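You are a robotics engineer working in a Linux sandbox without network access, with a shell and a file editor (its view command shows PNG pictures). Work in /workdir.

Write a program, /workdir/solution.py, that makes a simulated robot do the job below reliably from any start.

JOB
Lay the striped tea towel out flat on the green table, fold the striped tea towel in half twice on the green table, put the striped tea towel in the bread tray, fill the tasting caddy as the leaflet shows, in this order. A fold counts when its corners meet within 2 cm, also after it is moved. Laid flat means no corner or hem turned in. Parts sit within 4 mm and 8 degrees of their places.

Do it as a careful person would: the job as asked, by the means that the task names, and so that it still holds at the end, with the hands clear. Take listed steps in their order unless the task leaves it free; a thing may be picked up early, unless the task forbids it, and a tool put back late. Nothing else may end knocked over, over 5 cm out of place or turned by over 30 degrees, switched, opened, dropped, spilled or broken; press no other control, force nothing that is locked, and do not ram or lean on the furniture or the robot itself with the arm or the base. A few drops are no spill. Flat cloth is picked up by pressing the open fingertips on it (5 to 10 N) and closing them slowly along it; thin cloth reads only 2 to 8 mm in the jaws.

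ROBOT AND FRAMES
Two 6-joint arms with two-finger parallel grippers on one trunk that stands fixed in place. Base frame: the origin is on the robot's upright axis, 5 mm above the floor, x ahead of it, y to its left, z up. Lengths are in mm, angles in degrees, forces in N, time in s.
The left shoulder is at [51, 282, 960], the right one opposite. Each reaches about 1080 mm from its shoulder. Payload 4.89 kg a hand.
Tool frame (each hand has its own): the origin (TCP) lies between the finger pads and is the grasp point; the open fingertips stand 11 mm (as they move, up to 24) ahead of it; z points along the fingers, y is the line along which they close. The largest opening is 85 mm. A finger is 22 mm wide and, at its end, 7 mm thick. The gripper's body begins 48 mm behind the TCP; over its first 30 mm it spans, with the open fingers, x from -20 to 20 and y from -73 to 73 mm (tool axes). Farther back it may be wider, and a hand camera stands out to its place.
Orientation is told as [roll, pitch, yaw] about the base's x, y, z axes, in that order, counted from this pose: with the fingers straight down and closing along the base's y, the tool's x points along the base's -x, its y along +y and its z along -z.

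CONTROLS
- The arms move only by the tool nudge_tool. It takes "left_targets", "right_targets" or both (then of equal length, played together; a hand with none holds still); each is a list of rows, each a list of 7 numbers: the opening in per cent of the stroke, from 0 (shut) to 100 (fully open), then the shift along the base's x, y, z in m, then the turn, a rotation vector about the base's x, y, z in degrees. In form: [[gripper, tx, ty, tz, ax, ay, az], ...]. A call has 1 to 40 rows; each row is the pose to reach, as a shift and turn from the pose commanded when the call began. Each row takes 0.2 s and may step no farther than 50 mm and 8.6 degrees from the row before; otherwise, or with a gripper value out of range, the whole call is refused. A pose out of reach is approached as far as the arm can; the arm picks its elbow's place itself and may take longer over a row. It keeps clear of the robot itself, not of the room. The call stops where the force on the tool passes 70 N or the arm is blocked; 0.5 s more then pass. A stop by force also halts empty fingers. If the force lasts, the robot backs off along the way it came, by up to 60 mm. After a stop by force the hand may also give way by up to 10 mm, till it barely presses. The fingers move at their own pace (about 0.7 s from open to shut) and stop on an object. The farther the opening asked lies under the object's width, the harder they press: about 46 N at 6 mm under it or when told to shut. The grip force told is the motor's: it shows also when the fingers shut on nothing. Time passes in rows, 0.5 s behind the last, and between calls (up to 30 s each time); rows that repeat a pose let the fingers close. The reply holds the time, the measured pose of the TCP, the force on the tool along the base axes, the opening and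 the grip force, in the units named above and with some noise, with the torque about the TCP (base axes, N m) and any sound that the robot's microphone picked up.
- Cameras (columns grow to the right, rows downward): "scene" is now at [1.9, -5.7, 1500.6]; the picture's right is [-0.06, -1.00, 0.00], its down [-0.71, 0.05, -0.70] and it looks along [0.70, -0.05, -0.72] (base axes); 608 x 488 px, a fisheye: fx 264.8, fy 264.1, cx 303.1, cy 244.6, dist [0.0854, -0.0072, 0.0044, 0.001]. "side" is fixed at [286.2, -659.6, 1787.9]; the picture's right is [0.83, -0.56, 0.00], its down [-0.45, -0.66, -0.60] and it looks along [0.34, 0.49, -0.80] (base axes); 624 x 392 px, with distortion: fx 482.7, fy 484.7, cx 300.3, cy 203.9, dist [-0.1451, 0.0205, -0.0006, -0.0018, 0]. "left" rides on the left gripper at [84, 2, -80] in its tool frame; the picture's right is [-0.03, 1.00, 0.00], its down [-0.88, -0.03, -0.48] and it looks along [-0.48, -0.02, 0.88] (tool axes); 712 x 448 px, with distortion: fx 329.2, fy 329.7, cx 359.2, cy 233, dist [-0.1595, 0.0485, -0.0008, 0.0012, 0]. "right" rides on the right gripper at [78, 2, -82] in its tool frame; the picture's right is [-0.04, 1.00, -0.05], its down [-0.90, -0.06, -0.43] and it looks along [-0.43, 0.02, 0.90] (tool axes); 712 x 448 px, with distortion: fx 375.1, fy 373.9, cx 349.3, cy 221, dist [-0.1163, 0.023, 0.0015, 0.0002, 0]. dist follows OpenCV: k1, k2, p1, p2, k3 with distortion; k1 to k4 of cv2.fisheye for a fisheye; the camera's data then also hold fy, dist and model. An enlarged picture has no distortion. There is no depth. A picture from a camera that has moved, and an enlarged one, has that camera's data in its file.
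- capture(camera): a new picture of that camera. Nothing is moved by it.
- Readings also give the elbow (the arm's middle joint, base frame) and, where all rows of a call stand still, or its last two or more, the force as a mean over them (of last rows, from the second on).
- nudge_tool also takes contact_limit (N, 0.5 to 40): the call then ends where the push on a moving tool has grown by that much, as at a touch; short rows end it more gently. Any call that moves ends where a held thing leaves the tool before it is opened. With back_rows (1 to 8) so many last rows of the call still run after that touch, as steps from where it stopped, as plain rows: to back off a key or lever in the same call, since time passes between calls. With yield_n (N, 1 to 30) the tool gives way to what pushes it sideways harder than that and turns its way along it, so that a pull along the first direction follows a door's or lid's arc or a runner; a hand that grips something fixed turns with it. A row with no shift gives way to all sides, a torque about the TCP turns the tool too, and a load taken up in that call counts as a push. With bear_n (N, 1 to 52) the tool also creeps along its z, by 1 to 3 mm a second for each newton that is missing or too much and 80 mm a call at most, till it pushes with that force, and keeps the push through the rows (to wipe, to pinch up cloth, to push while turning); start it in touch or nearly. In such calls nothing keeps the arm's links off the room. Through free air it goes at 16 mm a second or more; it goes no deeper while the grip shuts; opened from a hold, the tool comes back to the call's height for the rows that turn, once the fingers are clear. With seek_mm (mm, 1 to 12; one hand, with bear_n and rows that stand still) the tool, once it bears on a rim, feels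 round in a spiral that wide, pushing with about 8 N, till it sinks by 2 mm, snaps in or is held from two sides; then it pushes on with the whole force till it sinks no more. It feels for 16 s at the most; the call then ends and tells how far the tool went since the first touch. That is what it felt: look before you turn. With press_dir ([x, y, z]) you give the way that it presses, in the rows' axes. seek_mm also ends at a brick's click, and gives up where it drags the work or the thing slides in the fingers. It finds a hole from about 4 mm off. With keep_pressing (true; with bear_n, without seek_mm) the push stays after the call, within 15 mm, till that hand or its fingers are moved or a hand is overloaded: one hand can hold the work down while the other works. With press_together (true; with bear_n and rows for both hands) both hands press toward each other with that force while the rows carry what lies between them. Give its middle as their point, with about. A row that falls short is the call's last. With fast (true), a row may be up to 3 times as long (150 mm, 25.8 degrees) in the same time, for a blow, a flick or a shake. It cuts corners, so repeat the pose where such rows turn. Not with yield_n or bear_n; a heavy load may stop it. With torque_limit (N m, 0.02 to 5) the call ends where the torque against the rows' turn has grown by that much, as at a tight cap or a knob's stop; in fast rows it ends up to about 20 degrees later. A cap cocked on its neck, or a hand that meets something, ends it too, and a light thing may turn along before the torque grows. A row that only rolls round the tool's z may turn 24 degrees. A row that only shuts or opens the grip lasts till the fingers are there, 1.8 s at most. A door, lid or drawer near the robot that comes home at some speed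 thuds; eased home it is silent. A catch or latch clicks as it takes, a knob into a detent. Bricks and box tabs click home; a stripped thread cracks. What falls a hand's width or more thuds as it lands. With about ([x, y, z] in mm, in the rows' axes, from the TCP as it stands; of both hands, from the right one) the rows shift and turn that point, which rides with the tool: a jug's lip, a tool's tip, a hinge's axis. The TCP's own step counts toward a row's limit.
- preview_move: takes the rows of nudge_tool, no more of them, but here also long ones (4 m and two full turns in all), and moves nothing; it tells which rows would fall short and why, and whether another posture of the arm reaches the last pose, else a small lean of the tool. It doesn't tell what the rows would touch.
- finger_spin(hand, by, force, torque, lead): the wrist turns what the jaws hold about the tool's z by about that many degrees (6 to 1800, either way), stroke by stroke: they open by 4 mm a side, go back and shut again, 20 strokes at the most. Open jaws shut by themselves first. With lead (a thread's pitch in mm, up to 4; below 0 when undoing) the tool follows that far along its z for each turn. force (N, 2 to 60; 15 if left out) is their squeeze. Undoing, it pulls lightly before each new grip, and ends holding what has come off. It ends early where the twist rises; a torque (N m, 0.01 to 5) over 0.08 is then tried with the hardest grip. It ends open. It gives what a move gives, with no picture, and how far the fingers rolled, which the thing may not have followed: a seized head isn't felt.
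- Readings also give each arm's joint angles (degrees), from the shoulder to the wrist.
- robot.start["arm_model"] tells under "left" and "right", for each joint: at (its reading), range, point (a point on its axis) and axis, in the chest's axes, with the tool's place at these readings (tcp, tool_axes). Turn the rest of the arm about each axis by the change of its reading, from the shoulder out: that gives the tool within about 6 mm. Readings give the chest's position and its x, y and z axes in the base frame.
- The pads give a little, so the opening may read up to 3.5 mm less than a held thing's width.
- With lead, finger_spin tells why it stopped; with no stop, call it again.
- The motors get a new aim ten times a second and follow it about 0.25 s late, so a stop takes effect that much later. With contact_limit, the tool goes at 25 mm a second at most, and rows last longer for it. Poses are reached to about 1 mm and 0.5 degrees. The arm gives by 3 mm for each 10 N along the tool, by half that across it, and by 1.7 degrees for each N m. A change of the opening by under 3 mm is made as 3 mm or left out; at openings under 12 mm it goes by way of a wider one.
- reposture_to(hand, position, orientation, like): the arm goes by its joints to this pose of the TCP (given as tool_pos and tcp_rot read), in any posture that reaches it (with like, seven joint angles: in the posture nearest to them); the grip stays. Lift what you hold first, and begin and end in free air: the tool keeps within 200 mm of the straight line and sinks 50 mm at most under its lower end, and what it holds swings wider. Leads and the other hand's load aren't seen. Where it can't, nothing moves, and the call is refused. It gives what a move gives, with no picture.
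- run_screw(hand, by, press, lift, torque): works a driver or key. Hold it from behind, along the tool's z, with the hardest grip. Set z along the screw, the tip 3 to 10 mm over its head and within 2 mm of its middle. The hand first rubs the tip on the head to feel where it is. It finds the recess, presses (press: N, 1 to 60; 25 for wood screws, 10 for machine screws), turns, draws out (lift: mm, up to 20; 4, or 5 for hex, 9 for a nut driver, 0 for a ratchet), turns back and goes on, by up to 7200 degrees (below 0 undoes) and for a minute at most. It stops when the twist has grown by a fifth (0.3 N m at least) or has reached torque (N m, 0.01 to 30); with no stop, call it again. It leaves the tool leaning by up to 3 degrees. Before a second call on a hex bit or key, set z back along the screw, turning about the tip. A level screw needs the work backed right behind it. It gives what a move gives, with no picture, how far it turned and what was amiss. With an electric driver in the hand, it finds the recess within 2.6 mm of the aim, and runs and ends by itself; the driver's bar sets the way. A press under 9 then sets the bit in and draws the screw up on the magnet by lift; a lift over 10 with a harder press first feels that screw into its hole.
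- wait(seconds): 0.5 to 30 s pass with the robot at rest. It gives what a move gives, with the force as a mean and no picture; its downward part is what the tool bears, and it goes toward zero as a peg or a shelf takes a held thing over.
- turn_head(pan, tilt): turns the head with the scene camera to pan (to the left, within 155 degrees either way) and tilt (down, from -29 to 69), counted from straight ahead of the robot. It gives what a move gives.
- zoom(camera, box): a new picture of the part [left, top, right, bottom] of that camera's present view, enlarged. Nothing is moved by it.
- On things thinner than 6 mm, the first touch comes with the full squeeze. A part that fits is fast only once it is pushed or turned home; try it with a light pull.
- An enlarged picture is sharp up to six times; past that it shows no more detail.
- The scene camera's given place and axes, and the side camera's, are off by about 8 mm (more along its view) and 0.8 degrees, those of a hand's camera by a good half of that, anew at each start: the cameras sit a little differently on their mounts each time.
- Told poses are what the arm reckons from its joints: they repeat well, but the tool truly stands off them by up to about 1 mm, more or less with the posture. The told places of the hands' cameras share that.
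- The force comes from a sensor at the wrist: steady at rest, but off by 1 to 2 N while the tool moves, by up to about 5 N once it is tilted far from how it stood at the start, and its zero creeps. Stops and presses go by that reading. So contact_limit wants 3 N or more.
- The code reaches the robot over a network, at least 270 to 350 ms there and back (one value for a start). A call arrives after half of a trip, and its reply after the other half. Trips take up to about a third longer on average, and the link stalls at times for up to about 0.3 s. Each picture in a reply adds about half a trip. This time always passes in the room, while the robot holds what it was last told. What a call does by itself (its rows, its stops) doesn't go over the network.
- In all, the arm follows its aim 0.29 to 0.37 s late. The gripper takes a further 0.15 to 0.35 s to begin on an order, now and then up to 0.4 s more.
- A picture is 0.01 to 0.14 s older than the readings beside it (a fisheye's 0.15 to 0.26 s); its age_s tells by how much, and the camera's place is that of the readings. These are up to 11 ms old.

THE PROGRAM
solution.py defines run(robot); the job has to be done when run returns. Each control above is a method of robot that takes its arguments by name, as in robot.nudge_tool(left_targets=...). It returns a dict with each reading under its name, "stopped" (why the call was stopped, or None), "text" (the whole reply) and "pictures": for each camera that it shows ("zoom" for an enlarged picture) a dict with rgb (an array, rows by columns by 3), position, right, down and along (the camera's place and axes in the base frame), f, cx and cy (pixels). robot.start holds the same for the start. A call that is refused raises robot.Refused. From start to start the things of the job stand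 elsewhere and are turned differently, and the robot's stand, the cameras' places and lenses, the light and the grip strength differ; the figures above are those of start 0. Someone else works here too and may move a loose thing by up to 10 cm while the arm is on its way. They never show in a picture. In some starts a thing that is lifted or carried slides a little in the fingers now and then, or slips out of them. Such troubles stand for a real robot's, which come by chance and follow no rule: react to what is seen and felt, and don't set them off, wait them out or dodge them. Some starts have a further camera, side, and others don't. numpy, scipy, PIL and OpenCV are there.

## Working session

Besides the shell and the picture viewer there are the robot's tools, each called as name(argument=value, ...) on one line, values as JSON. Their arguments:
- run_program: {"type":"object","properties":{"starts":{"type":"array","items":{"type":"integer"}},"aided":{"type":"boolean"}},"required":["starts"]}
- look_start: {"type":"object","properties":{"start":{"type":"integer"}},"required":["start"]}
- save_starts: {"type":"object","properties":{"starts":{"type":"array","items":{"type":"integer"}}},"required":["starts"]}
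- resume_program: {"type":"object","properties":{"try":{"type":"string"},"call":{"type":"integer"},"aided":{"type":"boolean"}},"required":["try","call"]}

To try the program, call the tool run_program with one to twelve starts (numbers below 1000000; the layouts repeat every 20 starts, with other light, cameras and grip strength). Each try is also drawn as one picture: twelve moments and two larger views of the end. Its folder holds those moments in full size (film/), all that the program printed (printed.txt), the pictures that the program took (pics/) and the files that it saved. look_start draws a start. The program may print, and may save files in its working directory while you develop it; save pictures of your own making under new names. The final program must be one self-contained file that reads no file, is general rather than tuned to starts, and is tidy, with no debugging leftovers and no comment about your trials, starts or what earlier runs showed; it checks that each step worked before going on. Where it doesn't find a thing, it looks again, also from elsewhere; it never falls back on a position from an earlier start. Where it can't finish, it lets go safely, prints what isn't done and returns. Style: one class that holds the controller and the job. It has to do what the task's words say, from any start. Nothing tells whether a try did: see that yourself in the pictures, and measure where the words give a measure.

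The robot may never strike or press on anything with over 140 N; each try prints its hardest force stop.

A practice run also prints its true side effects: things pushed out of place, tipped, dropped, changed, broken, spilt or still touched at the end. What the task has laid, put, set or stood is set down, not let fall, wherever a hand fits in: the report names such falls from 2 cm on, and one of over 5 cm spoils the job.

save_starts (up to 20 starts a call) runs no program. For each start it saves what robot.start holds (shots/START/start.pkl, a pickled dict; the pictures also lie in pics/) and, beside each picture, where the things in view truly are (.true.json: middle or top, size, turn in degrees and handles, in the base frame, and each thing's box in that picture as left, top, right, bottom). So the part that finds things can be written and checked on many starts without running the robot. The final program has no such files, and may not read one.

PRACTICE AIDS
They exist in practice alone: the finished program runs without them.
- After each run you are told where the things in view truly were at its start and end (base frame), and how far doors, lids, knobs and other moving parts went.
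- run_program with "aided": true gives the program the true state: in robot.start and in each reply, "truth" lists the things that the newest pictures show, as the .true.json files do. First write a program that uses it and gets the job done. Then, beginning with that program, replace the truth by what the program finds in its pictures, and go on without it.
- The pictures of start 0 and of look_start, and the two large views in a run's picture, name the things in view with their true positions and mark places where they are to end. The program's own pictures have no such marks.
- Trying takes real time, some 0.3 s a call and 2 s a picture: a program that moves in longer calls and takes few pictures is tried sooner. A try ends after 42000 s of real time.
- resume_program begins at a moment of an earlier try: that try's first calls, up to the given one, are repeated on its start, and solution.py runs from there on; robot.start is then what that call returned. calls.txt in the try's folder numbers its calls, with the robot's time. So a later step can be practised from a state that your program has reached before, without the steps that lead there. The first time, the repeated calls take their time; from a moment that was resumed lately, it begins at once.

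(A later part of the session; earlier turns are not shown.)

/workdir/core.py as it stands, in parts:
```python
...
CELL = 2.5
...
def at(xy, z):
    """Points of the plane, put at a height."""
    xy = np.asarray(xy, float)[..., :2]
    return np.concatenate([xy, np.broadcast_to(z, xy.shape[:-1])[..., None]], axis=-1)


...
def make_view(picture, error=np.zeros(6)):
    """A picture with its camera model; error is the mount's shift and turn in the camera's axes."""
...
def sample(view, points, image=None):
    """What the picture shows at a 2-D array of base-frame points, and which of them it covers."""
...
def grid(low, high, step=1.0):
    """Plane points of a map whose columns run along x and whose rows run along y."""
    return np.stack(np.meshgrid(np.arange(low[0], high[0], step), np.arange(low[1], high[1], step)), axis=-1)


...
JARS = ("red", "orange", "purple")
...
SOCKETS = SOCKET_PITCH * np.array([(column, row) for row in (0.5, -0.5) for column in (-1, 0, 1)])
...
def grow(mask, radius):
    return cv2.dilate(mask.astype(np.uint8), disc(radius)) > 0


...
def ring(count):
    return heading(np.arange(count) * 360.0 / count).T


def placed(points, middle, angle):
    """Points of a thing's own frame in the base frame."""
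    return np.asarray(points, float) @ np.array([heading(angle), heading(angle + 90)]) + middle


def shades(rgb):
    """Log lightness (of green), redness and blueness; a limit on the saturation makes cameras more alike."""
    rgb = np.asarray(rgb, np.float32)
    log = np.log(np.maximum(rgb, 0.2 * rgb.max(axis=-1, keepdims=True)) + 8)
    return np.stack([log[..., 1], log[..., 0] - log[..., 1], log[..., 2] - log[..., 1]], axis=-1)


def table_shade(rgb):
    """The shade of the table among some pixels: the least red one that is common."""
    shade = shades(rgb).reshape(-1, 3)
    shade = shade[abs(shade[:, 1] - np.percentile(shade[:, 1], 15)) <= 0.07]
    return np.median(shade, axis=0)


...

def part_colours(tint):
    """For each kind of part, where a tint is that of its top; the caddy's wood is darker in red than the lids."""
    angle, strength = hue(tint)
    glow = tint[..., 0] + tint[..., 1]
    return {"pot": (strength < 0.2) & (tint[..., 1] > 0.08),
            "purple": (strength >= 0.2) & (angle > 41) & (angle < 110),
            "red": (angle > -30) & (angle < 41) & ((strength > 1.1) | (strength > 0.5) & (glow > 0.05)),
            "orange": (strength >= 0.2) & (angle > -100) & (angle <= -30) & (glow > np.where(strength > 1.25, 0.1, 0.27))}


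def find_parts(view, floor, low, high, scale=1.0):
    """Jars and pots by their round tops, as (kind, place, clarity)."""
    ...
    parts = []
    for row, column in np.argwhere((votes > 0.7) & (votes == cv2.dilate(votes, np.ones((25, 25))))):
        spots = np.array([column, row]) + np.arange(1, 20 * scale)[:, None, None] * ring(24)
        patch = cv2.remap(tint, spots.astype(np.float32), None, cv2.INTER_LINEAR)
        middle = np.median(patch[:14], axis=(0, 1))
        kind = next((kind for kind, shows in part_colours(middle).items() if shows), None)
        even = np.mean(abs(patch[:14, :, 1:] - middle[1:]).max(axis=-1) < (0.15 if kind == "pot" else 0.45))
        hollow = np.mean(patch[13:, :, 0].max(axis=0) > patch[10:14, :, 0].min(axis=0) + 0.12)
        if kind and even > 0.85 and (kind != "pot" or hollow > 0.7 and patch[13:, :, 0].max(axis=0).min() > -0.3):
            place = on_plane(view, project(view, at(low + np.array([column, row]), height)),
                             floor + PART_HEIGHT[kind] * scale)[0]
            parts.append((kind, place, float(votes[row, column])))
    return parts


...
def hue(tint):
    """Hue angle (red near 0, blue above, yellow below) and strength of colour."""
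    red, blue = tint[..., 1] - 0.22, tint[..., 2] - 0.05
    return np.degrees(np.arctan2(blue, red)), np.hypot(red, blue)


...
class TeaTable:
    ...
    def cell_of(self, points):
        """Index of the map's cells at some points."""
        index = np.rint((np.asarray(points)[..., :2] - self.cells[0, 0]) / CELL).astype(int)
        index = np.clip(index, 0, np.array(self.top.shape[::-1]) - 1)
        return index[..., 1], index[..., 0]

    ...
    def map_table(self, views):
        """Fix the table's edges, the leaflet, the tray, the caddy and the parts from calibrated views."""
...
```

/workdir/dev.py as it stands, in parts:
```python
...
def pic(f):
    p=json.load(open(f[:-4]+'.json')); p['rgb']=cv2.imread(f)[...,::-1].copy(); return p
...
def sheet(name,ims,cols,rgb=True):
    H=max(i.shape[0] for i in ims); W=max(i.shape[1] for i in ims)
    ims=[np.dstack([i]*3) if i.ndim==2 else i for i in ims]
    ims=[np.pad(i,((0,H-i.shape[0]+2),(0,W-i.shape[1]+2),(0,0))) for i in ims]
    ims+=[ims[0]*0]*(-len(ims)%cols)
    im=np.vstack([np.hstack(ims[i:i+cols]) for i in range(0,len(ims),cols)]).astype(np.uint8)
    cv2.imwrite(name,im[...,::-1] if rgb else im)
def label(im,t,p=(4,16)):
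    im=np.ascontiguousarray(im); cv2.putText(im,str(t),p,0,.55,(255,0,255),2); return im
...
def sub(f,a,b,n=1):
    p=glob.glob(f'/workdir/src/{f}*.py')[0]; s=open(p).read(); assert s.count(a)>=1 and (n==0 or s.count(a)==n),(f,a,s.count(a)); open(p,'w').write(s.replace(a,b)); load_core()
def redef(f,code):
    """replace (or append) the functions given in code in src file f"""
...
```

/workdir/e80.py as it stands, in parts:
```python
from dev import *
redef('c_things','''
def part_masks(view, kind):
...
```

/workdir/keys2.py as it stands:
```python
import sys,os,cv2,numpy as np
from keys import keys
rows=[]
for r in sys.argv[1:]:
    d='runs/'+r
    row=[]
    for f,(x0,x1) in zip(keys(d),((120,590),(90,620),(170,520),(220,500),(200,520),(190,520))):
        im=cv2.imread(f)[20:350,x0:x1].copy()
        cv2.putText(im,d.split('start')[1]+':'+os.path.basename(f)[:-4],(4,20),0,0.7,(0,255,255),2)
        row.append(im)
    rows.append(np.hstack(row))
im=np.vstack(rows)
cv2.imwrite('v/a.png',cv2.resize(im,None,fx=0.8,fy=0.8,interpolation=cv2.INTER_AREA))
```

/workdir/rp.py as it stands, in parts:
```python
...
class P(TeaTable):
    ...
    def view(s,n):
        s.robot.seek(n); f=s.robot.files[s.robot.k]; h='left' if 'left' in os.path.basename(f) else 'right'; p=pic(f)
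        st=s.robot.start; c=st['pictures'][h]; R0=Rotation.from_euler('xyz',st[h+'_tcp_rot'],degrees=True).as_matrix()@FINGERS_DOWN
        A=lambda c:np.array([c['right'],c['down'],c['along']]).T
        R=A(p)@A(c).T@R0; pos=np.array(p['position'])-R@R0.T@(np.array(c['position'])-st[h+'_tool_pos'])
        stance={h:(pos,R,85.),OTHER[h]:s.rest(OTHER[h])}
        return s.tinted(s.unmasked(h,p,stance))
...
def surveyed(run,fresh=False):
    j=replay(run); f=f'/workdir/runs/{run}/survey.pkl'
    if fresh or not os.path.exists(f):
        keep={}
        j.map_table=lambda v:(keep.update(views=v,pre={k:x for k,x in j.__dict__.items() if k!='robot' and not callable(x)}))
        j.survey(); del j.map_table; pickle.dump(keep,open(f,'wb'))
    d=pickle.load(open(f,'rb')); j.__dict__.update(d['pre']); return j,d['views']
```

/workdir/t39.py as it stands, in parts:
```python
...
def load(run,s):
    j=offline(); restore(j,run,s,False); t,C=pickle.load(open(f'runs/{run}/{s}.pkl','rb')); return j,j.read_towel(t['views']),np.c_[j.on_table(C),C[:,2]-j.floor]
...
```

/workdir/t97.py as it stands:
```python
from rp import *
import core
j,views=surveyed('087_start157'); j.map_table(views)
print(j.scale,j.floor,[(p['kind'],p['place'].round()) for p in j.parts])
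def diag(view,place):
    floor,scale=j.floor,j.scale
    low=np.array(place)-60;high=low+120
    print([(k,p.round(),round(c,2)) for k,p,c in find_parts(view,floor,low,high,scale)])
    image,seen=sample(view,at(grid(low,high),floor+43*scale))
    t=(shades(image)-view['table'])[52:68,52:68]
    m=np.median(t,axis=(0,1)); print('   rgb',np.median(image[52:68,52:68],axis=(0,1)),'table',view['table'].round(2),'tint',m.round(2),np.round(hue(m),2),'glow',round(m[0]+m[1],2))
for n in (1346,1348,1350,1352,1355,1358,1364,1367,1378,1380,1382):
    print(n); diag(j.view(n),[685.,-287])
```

save_starts(starts=[1000,1001,1002,1003,1004,1005,1006,1007,1008,1009,1010,1011,1012,1013,1014,1015,1016,1017,1018,1019])

```text
shots/1000: start.pkl, pics/000_scene.true.json, pics/000_right.true.json, pics/000_left.true.json, pics/000_side.true.json
shots/1001: start.pkl, pics/000_scene.true.json, pics/000_right.true.json, pics/000_left.true.json, pics/000_side.true.json
shots/1002: start.pkl, pics/000_scene.true.json, pics/000_right.true.json, pics/000_left.true.json, pics/000_side.true.json
shots/1003: start.pkl, pics/000_scene.true.json, pics/000_right.true.json, pics/000_left.true.json, pics/000_side.true.json
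shots/1004: start.pkl, pics/000_scene.true.json, pics/000_right.true.json, pics/000_left.true.json, pics/000_side.true.json
shots/1005: start.pkl, pics/000_scene.true.json, pics/000_right.true.json, pics/000_left.true.json, pics/000_side.true.json
shots/1006: start.pkl, pics/000_scene.true.json, pics/000_right.true.json, pics/000_left.true.json, pics/000_side.true.json
shots/1007: start.pkl, pics/000_scene.true.json, pics/000_right.true.json, pics/000_left.true.json, pics/000_side.true.json
shots/1008: start.pkl, pics/000_scene.true.json, pics/000_right.true.json, pics/000_left.true.json, pics/000_side.true.json
shots/1009: start.pkl, pics/000_scene.true.json, pics/000_right.true.json, pics/000_left.true.json, pics/000_side.true.json
shots/1010: start.pkl, pics/000_scene.true.json, pics/000_right.true.json, pics/000_left.true.json, pics/000_side.true.json
shots/1011: start.pkl, pics/000_scene.true.json, pics/000_right.true.json, pics/000_left.true.json, pics/000_side.true.json
shots/1012: start.pkl, pics/000_scene.true.json, pics/000_right.true.json, pics/000_left.true.json, pics/000_side.true.json
shots/1013: start.pkl, pics/000_scene.true.json, pics/000_right.true.json, pics/000_left.true.json, pics/000_side.true.json
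shots/1014: start.pkl, pics/000_scene.true.json, pics/000_right.true.json, pics/000_left.true.json, pics/000_side.true.json
shots/1015: start.pkl, pics/000_scene.true.json, pics/000_right.true.json, pics/000_left.true.json, pics/000_side.true.json
shots/1016: start.pkl, pics/000_scene.true.json, pics/000_right.true.json, pics/000_left.true.json, pics/000_side.true.json
shots/1017: start.pkl, pics/000_scene.true.json, pics/000_right.true.json, pics/000_left.true.json, pics/000_side.true.json
shots/1018: start.pkl, pics/000_scene.true.json, pics/000_right.true.json, pics/000_left.true.json, pics/000_side.true.json
shots/1019: start.pkl, pics/000_scene.true.json, pics/000_right.true.json, pics/000_left.true.json, pics/000_side.true.json
```

```bash
cd /workdir && cat > t98.py <<'E'
from dj import *
NAME={'strawberry jam jar':'red','marmalade jar':'orange','blueberry jam jar':'purple','spoon pot':'pot'}
rows=[]
for d in sorted(glob.glob('shots/*')):
    no=int(d.split('/')[1])
    T=[t for f in glob.glob(d+'/pics/*.true.json') for t in json.load(open(f))['things']]
    tab=[t for t in T if t['name']=='green table']
    cad=[t for t in T if t['name']=='tasting caddy']
    if not cad: continue
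    floor=cad[0]['foot_top_z'][0]
    for cam in('right','left','side'):
        f=f'{d}/pics/000_{cam}.png'
        if not os.path.exists(f):
            st=pickle.load(open(d+'/start.pkl','rb'))
            if cam not in st['pictures']: continue
            p=st['pictures'][cam]
        else: p=pic(f)
        if not os.path.exists(f[:-4]+'.true.json'): continue
        v=make_view(p); th=json.load(open(f[:-4]+'.true.json'))['things']
        c=np.array(cad[0]['centre'][:2])
        im,seen=sample(v,at(grid(c+[-150,-30],c+[100,400],5),floor))
        seen&=im.max(-1)>45
        if seen.sum()<300: continue
        v['table']=table_shade(im[seen])
        def tint(p,z,r):
            im,seen=sample(v,at(np.array(p)+np.arange(1,r)[:,None,None]*ring(12),z))
            t=shades(im)-v['table']; m=np.median(t,axis=(0,1))
            return m if seen.all() and np.median(im.max(-1))>30 else None
        for t in th:
            if t['name'] in NAME and t.get('tilt',0)<5:
                m=tint(t['centre'][:2],t['foot_top_z'][1],7)
                if m is not None: rows.append((no,cam,NAME[t['name']],m,v['table']))
            if t['name']=='tasting caddy':
                sc=t['size'][0]/174
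                for s in placed(SOCKETS*sc,c,t['yaw']):
                    m=tint(s,floor+20*sc,14)
                    if m is not None: rows.append((no,cam,'wood',m,v['table']))
pickle.dump(rows,open('t98.pkl','wb'))
print(len(rows),len({r[0] for r in rows}))
E
python3 t98.py; ls shots/5 shots/5/pics shots/100/pics; python3 -c "import matplotlib; print(matplotlib.__version__)"
```

```text
3111 109
shots/100/pics:
000_left.json
000_left.png
000_left.true.json
000_right.json
000_right.png
000_right.true.json
000_scene.json
000_scene.png
000_scene.true.json
000_side.json
000_side.png
000_side.true.json

shots/5:
pics
start.pkl

shots/5/pics:
000_left.json
000_left.png
000_left.true.json
000_right.json
000_right.png
000_right.true.json
000_scene.json
000_scene.png
000_scene.true.json
000_side.json
000_side.png
000_side.true.jsonTraceback (most recent call last):
  File "<string>", line 1, in <module>
    import matplotlib; print(matplotlib.__version__)
    ^^^^^^^^^^^^^^^^^
ModuleNotFoundError: No module named 'matplotlib'
```

```bash
cd /workdir && cat > t99.py <<'E'
from dj import *
rows=pickle.load(open(sys.argv[1],'rb'))
COL={'red':(255,0,0),'orange':(255,160,0),'purple':(150,0,220),'pot':(90,160,255),'wood':(0,0,0),'other':(0,160,0)}
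def plot(fx,fy,xr,yr,name):
    W,H=900,600; im=np.full((H,W,3),255,np.uint8)
    X=lambda x:int((x-xr[0])/(xr[1]-xr[0])*W); Y=lambda y:int(H-(y-yr[0])/(yr[1]-yr[0])*H)
    for x in np.arange(xr[0],xr[1],xr[2]): cv2.line(im,(X(x),0),(X(x),H),(220,220,220)); cv2.putText(im,f'{x:.2g}' if abs(x)<10 else f'{x:.0f}',(X(x),H-4),0,.4,(0,0,0))
    for y in np.arange(yr[0],yr[1],yr[2]): cv2.line(im,(0,Y(y)),(W,Y(y)),(220,220,220)); cv2.putText(im,f'{y:.1f}',(2,Y(y)),0,.4,(0,0,0))
    for r in sorted(rows,key=lambda r:r[2]!='wood'):
        if r[1]=='side': continue
        cv2.circle(im,(X(fx(r[3])),Y(fy(r[3]))),2,COL[r[2]],-1)
    return label(im,name,(60,20))
A=lambda m:hue(m)[0]; S=lambda m:hue(m)[1]; G=lambda m:m[0]+m[1]; L=lambda m:m[0]
sheet('v/a.png',[plot(A,G,(-120,130,10),(-1.2,1,.1),'hue-glow'),plot(A,S,(-120,130,10),(0,2,.1),'hue-strength'),plot(S,G,(0,2,.1),(-1.2,1,.1),'strength-glow'),plot(A,lambda m:G(m)+.5*S(m),(-120,130,10),(-1,1.8,.1),'hue-glow+.5S')],2)
E
python3 t99.py t98.pkl
```

```text
(no output)
```

View /workdir/v/a.png

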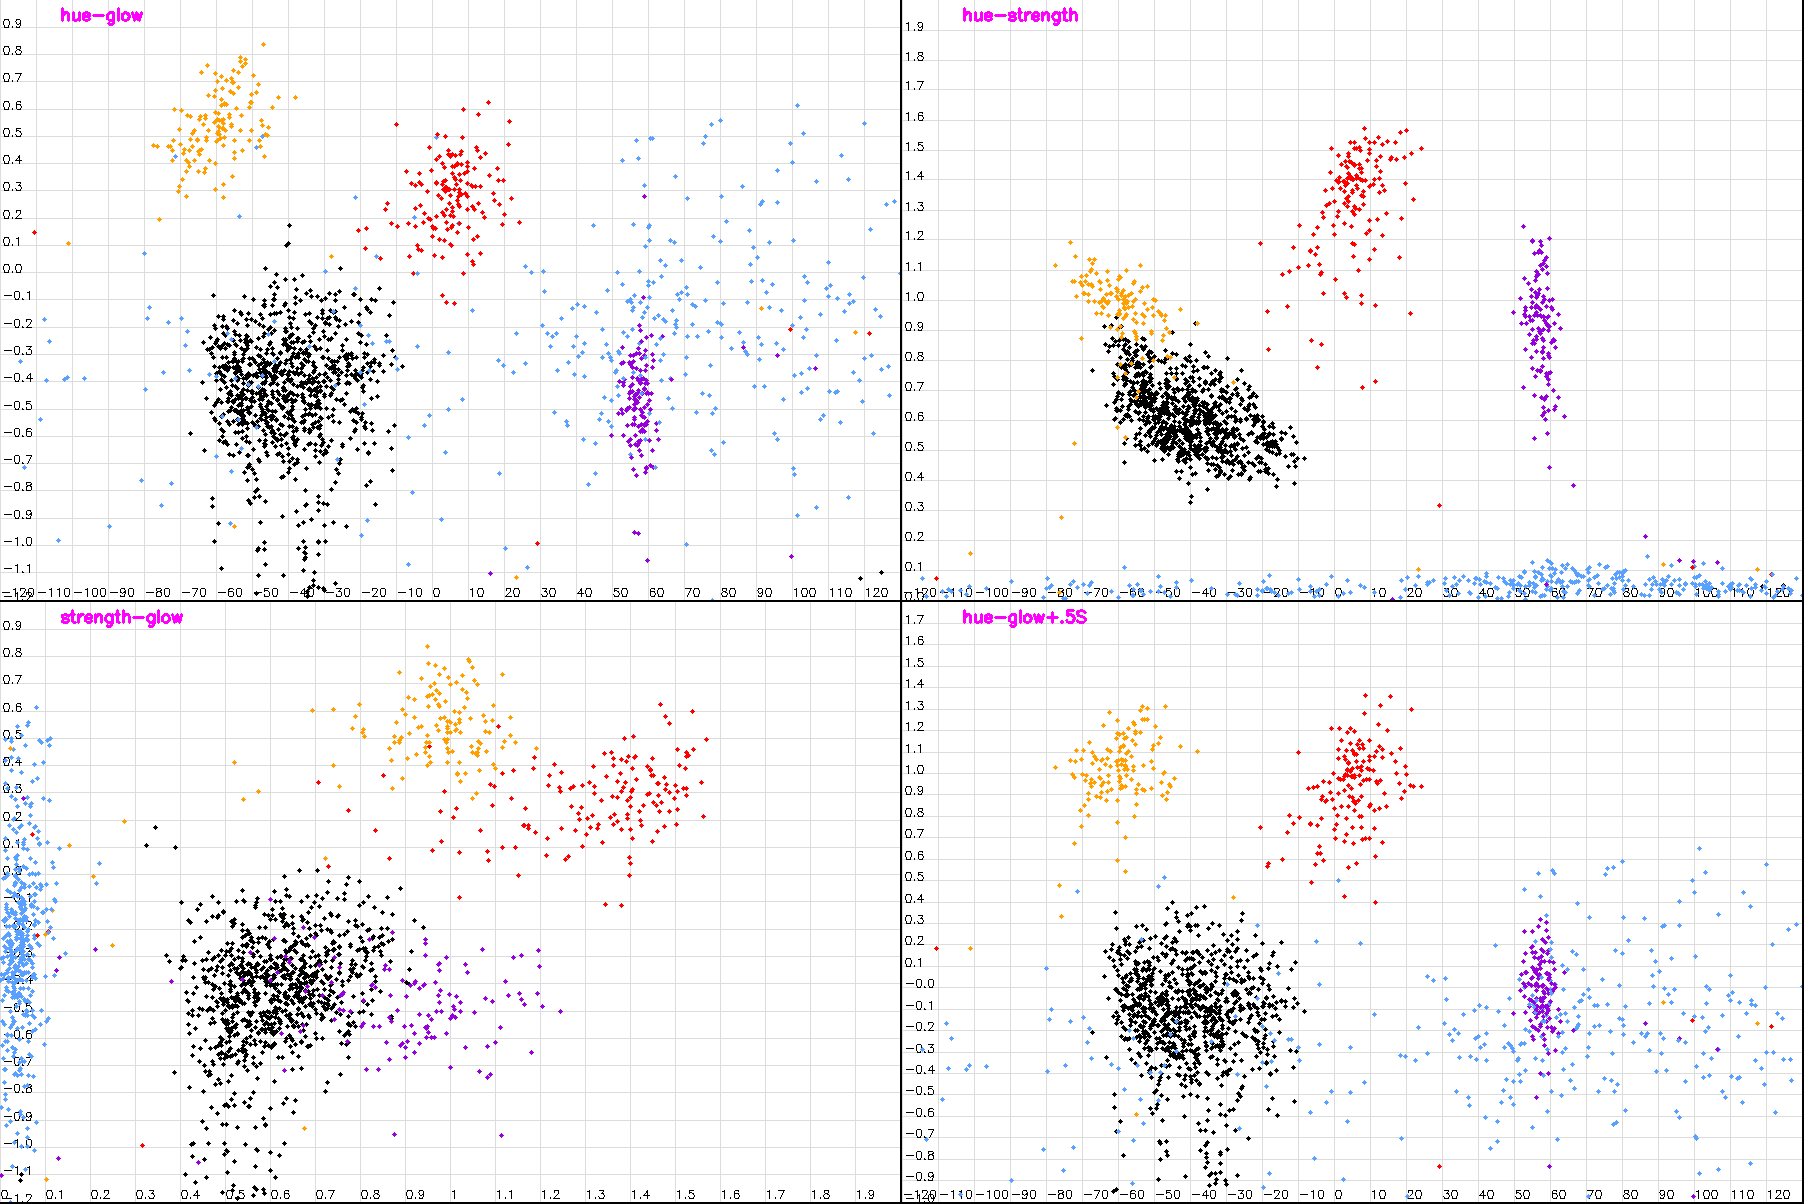

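```bash
cd /workdir && cat > t100.py <<'E'
from rp import *
import core
from keys import keys
out=[]
for run in sys.argv[2:]:
    j,views=surveyed(run); j.map_table(views)
    fs=[(int(os.path.basename(f).split('_')[0]),f) for f in j.robot.files]
    if '157' in run: ns=[n for n,f in fs if 'right' in f and 1340<n<1400]
    else:
        lastleft=max(n for n,f in fs if 'left' in f and not os.path.exists(f.replace(f'{n:03d}_left',f'{n+1:03d}_right')))
        ns=[n for n,f in fs if 'right' in f and n>lastleft]
    V=[(-k,v) for k,v in enumerate(views)]+[(n,j.view(n)) for n in ns]
    log=[]; orig=core.part_colours
    def spy(t):
        fr=sys._getframe(1).f_locals
        if t.shape==(3,):
            p=fr['patch']; even=np.mean(abs(p[:14,:,1:]-t[1:]).max(axis=-1)<.45)
            r,c=fr['row'],fr['column']; place=fr['low']+[c,r]
            ground=(j.top|j.verge&grow(j.top,70/CELL))&(j.leaflet==0)
            if even>.85 and fr['votes'][r,c]>.75 and ground[j.cell_of(place)]:
                log.append((t.copy(),float(fr['votes'][r,c]),np.pad(fr['image'],((30,30),(30,30),(0,0)))[r:r+60,c:c+60].copy()))
        return orig(t)
    core.part_colours=spy
    for n,v in V:
        if v['origin'][2]<j.floor+240: continue
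        log.clear(); low,high=j.cells[j.top].min(axis=0)-60,j.cells[j.top].max(axis=0)+60
        core.find_parts(v,j.floor,low,high,j.scale)
        out+=[(run,n,*l) for l in log]
    core.part_colours=orig
    print(run,len(V),len(out),flush=True)
pickle.dump(out,open(sys.argv[1],'wb'))
E
R=$(ls runs | grep ^087); (python3 t100.py t100a.pkl $(echo "$R" | head -6) > a.out 2>&1 &) ; python3 t100.py t100b.pkl $(echo "$R" | tail -6); sleep 20; cat a.out
```

```text
087_start155 37 233
087_start156 37 496
087_start157 37 888
087_start158 37 1076
087_start159 37 1315
087_start160 54 1734
087_start146 37 238
087_start150 37 455
087_start151 48 811
087_start152 37 1053
087_start153 37 1331
087_start154 37 1539
```

```bash
cd /workdir && cat > t101.py <<'E'
from dj import *
D=pickle.load(open('t100a.pkl','rb'))+pickle.load(open('t100b.pkl','rb'))
W,H=1800,1100; im=np.full((H,W,3),255,np.uint8)
xr,yr=(-100,80,10),(-.7,1.5,.1)
X=lambda x:int((x-xr[0])/(xr[1]-xr[0])*W); Y=lambda y:int(H-(y-yr[0])/(yr[1]-yr[0])*H)
for x in np.arange(*xr): cv2.line(im,(X(x),0),(X(x),H),(220,220,220)); cv2.putText(im,f'{x:.0f}',(X(x),H-4),0,.5,(0,0,0))
for y in np.arange(*yr): cv2.line(im,(0,Y(y)),(W,Y(y)),(220,220,220)); cv2.putText(im,f'{y:.1f}',(2,Y(y)),0,.5,(0,0,0))
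for run,n,t,vote,patch in D:
    a,s=hue(t)
    if s<.2: continue
    x,y=X(a),Y(t[0]+t[1]+.5*s)
    if 12<x<W-12 and 12<y<H-12: im[y-12:y+12,x-12:x+12]=cv2.resize(patch,(24,24),interpolation=cv2.INTER_AREA)
sheet('v/a.png',[im],1)
E
python3 t101.py; ls runs/087_start157/pics | wc -l
```

```text
880
```

View /workdir/v/a.png

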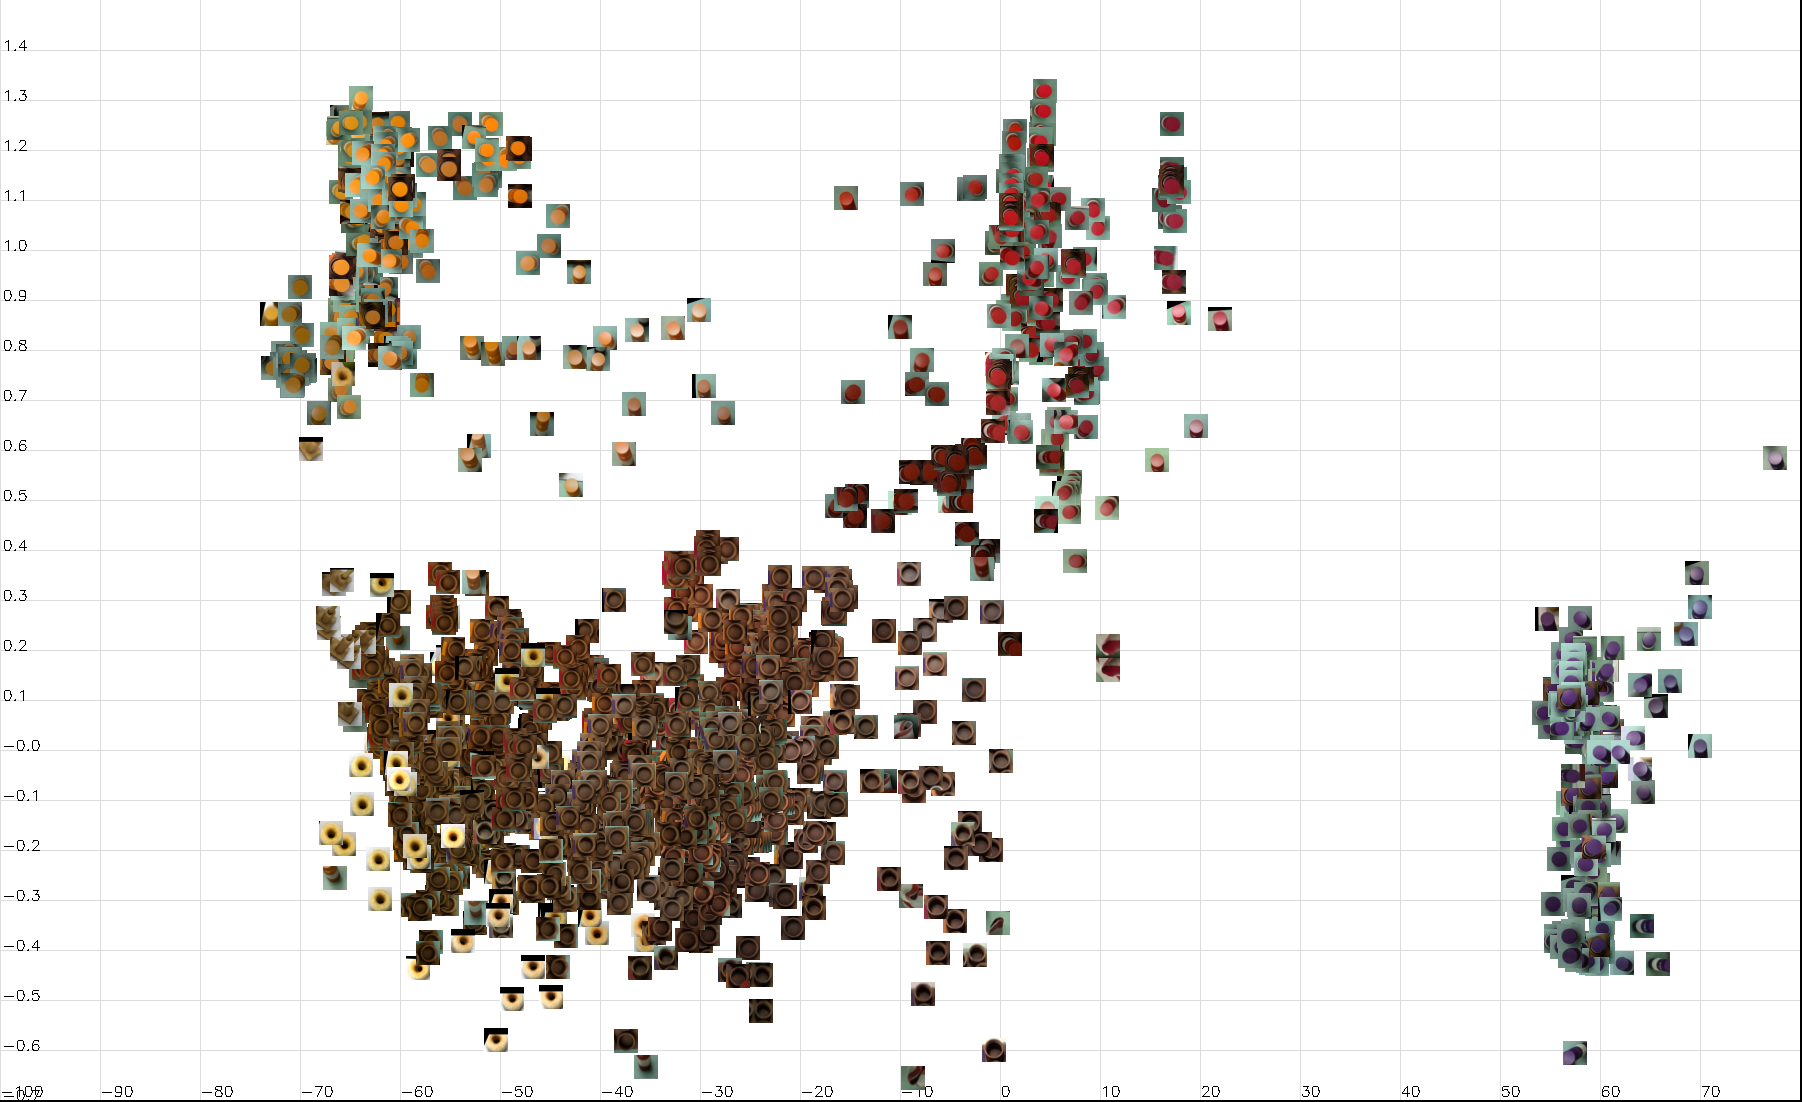

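```bash
cd /workdir && cat > t102.py <<'E'
from dj import *
D=pickle.load(open('t100a.pkl','rb'))+pickle.load(open('t100b.pkl','rb'))
W,H=1500,900; im=np.full((H,W,3),255,np.uint8)
xr,yr=(-50,30,10),(.2,1.6,.1)
X=lambda x:int((x-xr[0])/(xr[1]-xr[0])*W); Y=lambda y:int(H-(y-yr[0])/(yr[1]-yr[0])*H)
for x in np.arange(*xr): cv2.line(im,(X(x),0),(X(x),H),(220,220,220)); cv2.putText(im,f'{x:.0f}',(X(x),H-4),0,.5,(0,0,0))
for y in np.arange(*yr): cv2.line(im,(0,Y(y)),(W,Y(y)),(220,220,220)); cv2.putText(im,f'{y:.1f}',(2,Y(y)),0,.5,(0,0,0))
for run,n,t,vote,patch in D:
    a,s=hue(t)
    x,y=X(a),Y(s)
    if 14<x<W-14 and 14<y<H-14:
        if part_colours(t)['red']: im[y-14:y+14,x-14:x+14]=(0,0,255)
        im[y-12:y+12,x-12:x+12]=cv2.resize(patch,(24,24),interpolation=cv2.INTER_AREA)
sheet('v/a.png',[im],1)
E
python3 t102.py
```

```text
(no output)
```

View /workdir/v/a.png

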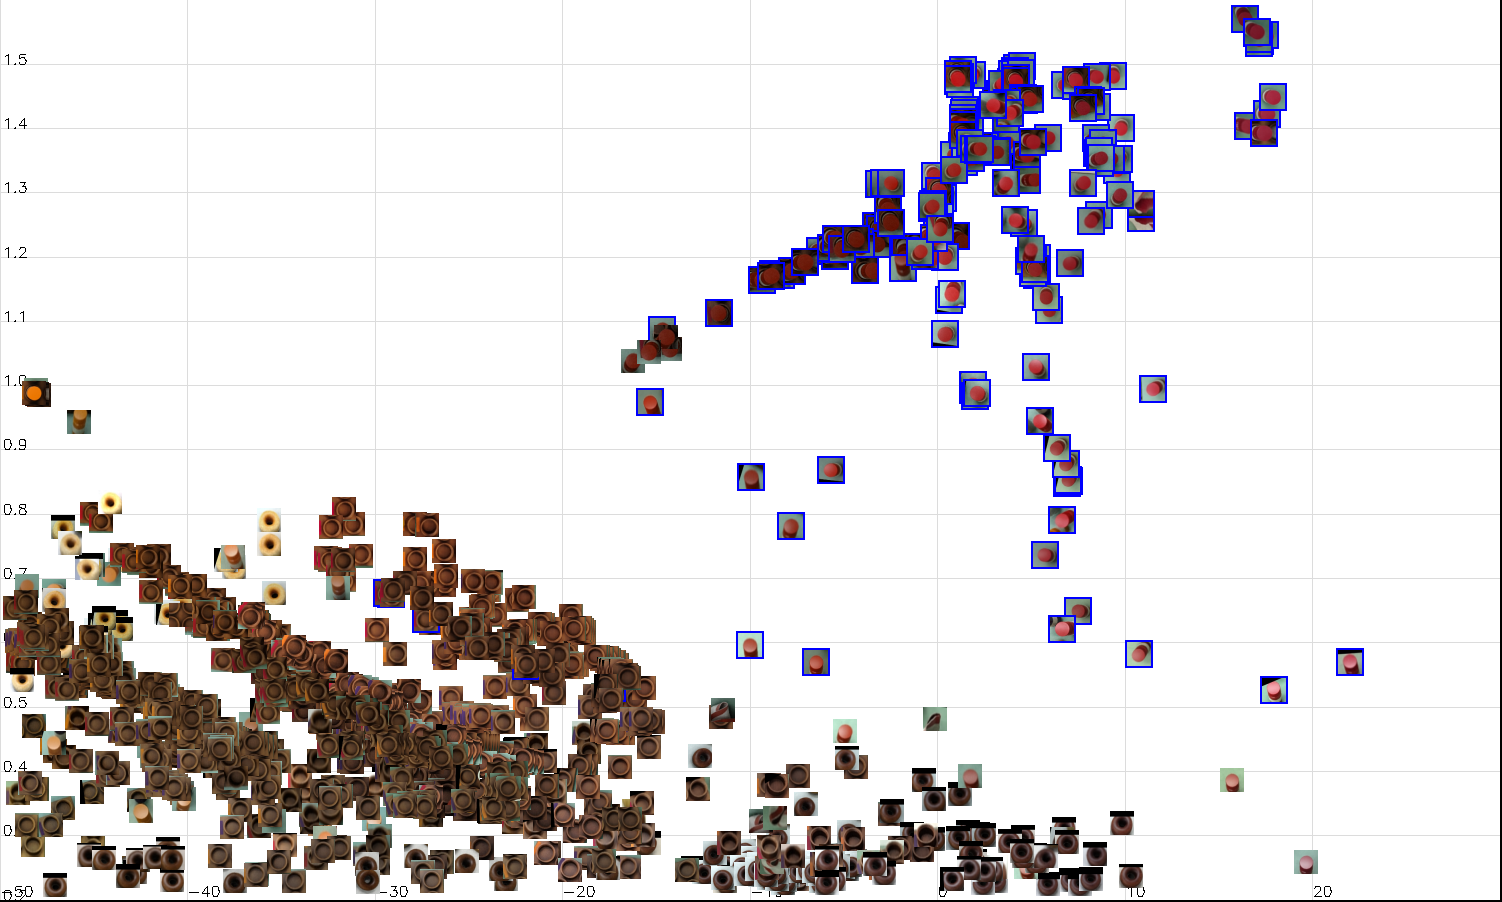

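```bash
cd /workdir && cat > t103.py <<'E'
from dj import *
D=pickle.load(open('t100a.pkl','rb'))+pickle.load(open('t100b.pkl','rb'))
def new(tint):
    angle, strength = hue(tint)
    vivid = tint[..., 0] + tint[..., 1] + 0.5 * np.maximum(strength, 0.55) > 0.55
    return {"pot": (strength < 0.2) & (tint[..., 1] > 0.08),
            "purple": (strength >= 0.2) & (angle > 41) & (angle < 110),
            "red": (strength > 0.5) & (angle > -30) & (angle < 41) & (vivid | (strength > 0.6 - 0.012 * angle)),
            "orange": (strength >= 0.2) & (angle > -100) & (angle <= -30) & vivid}
K=lambda f,t:next((k for k,s in f(t).items() if s),None)
ims=[];sp=[]
for run,n,t,vote,patch in D:
    a,b=K(part_colours,t),K(new,t)
    spots=np.array([30,30])+np.arange(1,15)[:,None,None]*ring(24)
    p=cv2.remap(shades(patch),spots.astype(np.float32),None,cv2.INTER_LINEAR); g=p[...,0]+p[...,1]
    sd=np.mean(abs(g-np.median(g))<.25)
    if b in JARS: sp.append((sd,b,vote,patch))
    if a!=b: ims.append(label(label(cv2.resize(patch,(120,120)),f'{str(a)[:3]}>{str(b)[:3]}'),f'{run[-3:]} {vote:.2f}',(4,112)))
sp.sort(key=lambda s:s[0])
ims+=[ims[0]*0]*(-len(ims)%14+14)
ims+=[label(label(cv2.resize(p,(120,120)),f'{b[:3]} {sd:.2f}'),f'{v:.2f}',(4,112)) for sd,b,v,p in sp[:42]]
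sheet('v/a.png',ims,14); print(len(sp))
import collections
c=collections.Counter((r[2],K(part_colours,r[3]),K(new,r[3])) for r in pickle.load(open('t98.pkl','rb')) if r[1]!='side')
for k,v in sorted(c.items(),key=str): print(k,v)
E
python3 t103.py
```

```text
639
('orange', 'orange', 'orange') 133
('orange', 'orange', None) 1
('orange', 'pot', 'pot') 6
('orange', 'red', None) 1
('orange', None, None) 4
('pot', 'pot', 'pot') 435
('pot', None, None) 2
('purple', 'pot', 'pot') 6
('purple', 'purple', 'purple') 134
('red', 'pot', 'pot') 4
('red', 'red', 'red') 155
('red', None, 'red') 2
('red', None, None) 1
('wood', 'pot', 'pot') 2
('wood', None, None) 946
```

View /workdir/v/a.png

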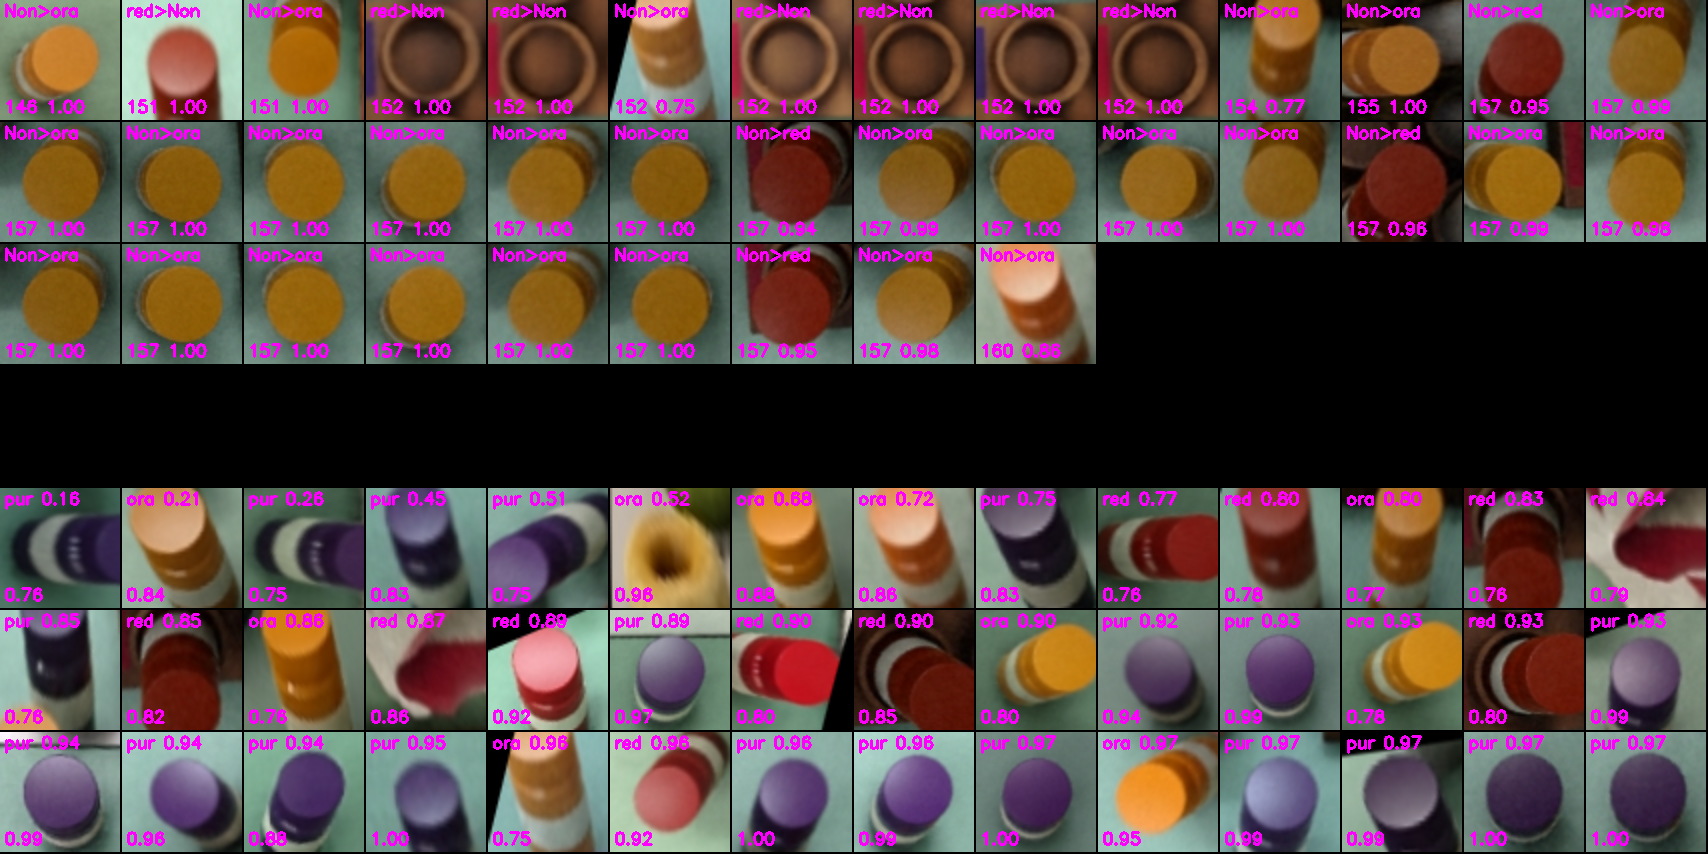

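```bash
cd /workdir && diff -r src src_086 && python3 - <<'E'
from dev import *
redef('c_things','''def part_colours(tint):
    """For each kind of part, where a tint is that of its top; the caddy's wood is darker and duller than the lids."""
    angle, strength = hue(tint)
    vivid = tint[..., 0] + tint[..., 1] + 0.5 * np.maximum(strength, 0.55) > 0.55
    return {"pot": (strength < 0.2) & (tint[..., 1] > 0.08),
            "purple": (strength >= 0.2) & (angle > 41) & (angle < 110),
            "red": (strength > 0.5) & (angle > -30) & (angle < 41) & (vivid | (strength > 0.6 - 0.012 * angle)),
            "orange": (strength >= 0.2) & (angle > -100) & (angle <= -30) & vivid}
''')
sub('c_things','''        if kind and even > 0.85 and (kind != "pot" or hollow > 0.7 and patch[13:, :, 0].max(axis=0).min() > -0.3):
''','''        plain = np.mean(abs((patch[:14] - middle)[..., :2].sum(axis=-1)) < 0.25)
        shaped = hollow > 0.7 and patch[13:, :, 0].max(axis=0).min() > -0.3 if kind == "pot" else plain > 0.8
        if kind and even > 0.85 and shaped:
''')
E
diff -r src src_086; python3 t97.py | grep -v rgb
```

```text
diff -r src/c_things.py src_086/c_things.py
71c71
<     """For each kind of part, where a tint is that of its top; the caddy's wood is darker and duller than the lids."""
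---
>     """For each kind of part, where a tint is that of its top; the caddy's wood is darker in red than the lids."""
73c73
<     vivid = tint[..., 0] + tint[..., 1] + 0.5 * np.maximum(strength, 0.55) > 0.55
---
>     glow = tint[..., 0] + tint[..., 1]
76,77c76,77
<             "red": (strength > 0.5) & (angle > -30) & (angle < 41) & (vivid | (strength > 0.6 - 0.012 * angle)),
<             "orange": (strength >= 0.2) & (angle > -100) & (angle <= -30) & vivid}
---
>             "red": (angle > -30) & (angle < 41) & ((strength > 1.1) | (strength > 0.5) & (glow > 0.05)),
>             "orange": (strength >= 0.2) & (angle > -100) & (angle <= -30) & (glow > np.where(strength > 1.25, 0.1, 0.27))}
104,106c104
<         plain = np.mean(abs((patch[:14] - middle)[..., :2].sum(axis=-1)) < 0.25)
<         shaped = hollow > 0.7 and patch[13:, :, 0].max(axis=0).min() > -0.3 if kind == "pot" else plain > 0.8
<         if kind and even > 0.85 and shaped:
---
>         if kind and even > 0.85 and (kind != "pot" or hollow > 0.7 and patch[13:, :, 0].max(axis=0).min() > -0.3):
1.0958424569705603 741.0 [('pot', array([ 888., -221.])), ('pot', array([ 909., -355.])), ('pot', array([ 625., -406.])), ('red', array([ 899., -429.])), ('orange', array([ 652., -236.])), ('purple', array([ 629., -322.]))]
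1346
[('orange', array([ 684., -287.]), 1.0)]
1348
[('orange', array([ 685., -287.]), 1.0)]
1350
[('purple', array([ 631., -320.]), 0.79), ('orange', array([ 684., -287.]), 1.0)]
1352
[('purple', array([ 633., -320.]), 0.72), ('orange', array([ 684., -286.]), 1.0)]
1355
[('purple', array([ 635., -323.]), 0.85), ('orange', array([ 685., -287.]), 1.0)]
1358
[('purple', array([ 634., -321.]), 0.85), ('orange', array([ 685., -287.]), 1.0)]
1364
[('orange', array([ 685., -286.]), 1.0)]
1367
[('purple', array([ 636., -321.]), 0.84), ('orange', array([ 685., -287.]), 1.0)]
1378
[('orange', array([ 684., -288.]), 0.99)]
1380
[('orange', array([ 685., -288.]), 0.99)]
1382
[('purple', array([ 632., -321.]), 0.92), ('orange', array([ 685., -286.]), 0.98)]
```

```bash
cd /workdir && python3 keys2.py 087_start146 087_start150 087_start151 087_start152 087_start153 087_start154; for d in runs/087_*; do echo $d $(tail -1 $d/calls.txt); done
```

```text
runs/087_start146 427 1095.7 s nudge_tool
runs/087_start150 390 989.4 s nudge_tool
runs/087_start151 372 961.7 s nudge_tool
runs/087_start152 405 1059.2 s nudge_tool
runs/087_start153 344 891.7 s nudge_tool
runs/087_start154 370 937.4 s nudge_tool
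runs/087_start155 406 1103.8 s nudge_tool
runs/087_start156 468 1322.2 s nudge_tool
runs/087_start157 1348 3660.5 s nudge_tool
runs/087_start158 400 1048.1 s nudge_tool
runs/087_start159 454 1197.2 s nudge_tool
runs/087_start160 561 1591.9 s nudge_tool
```

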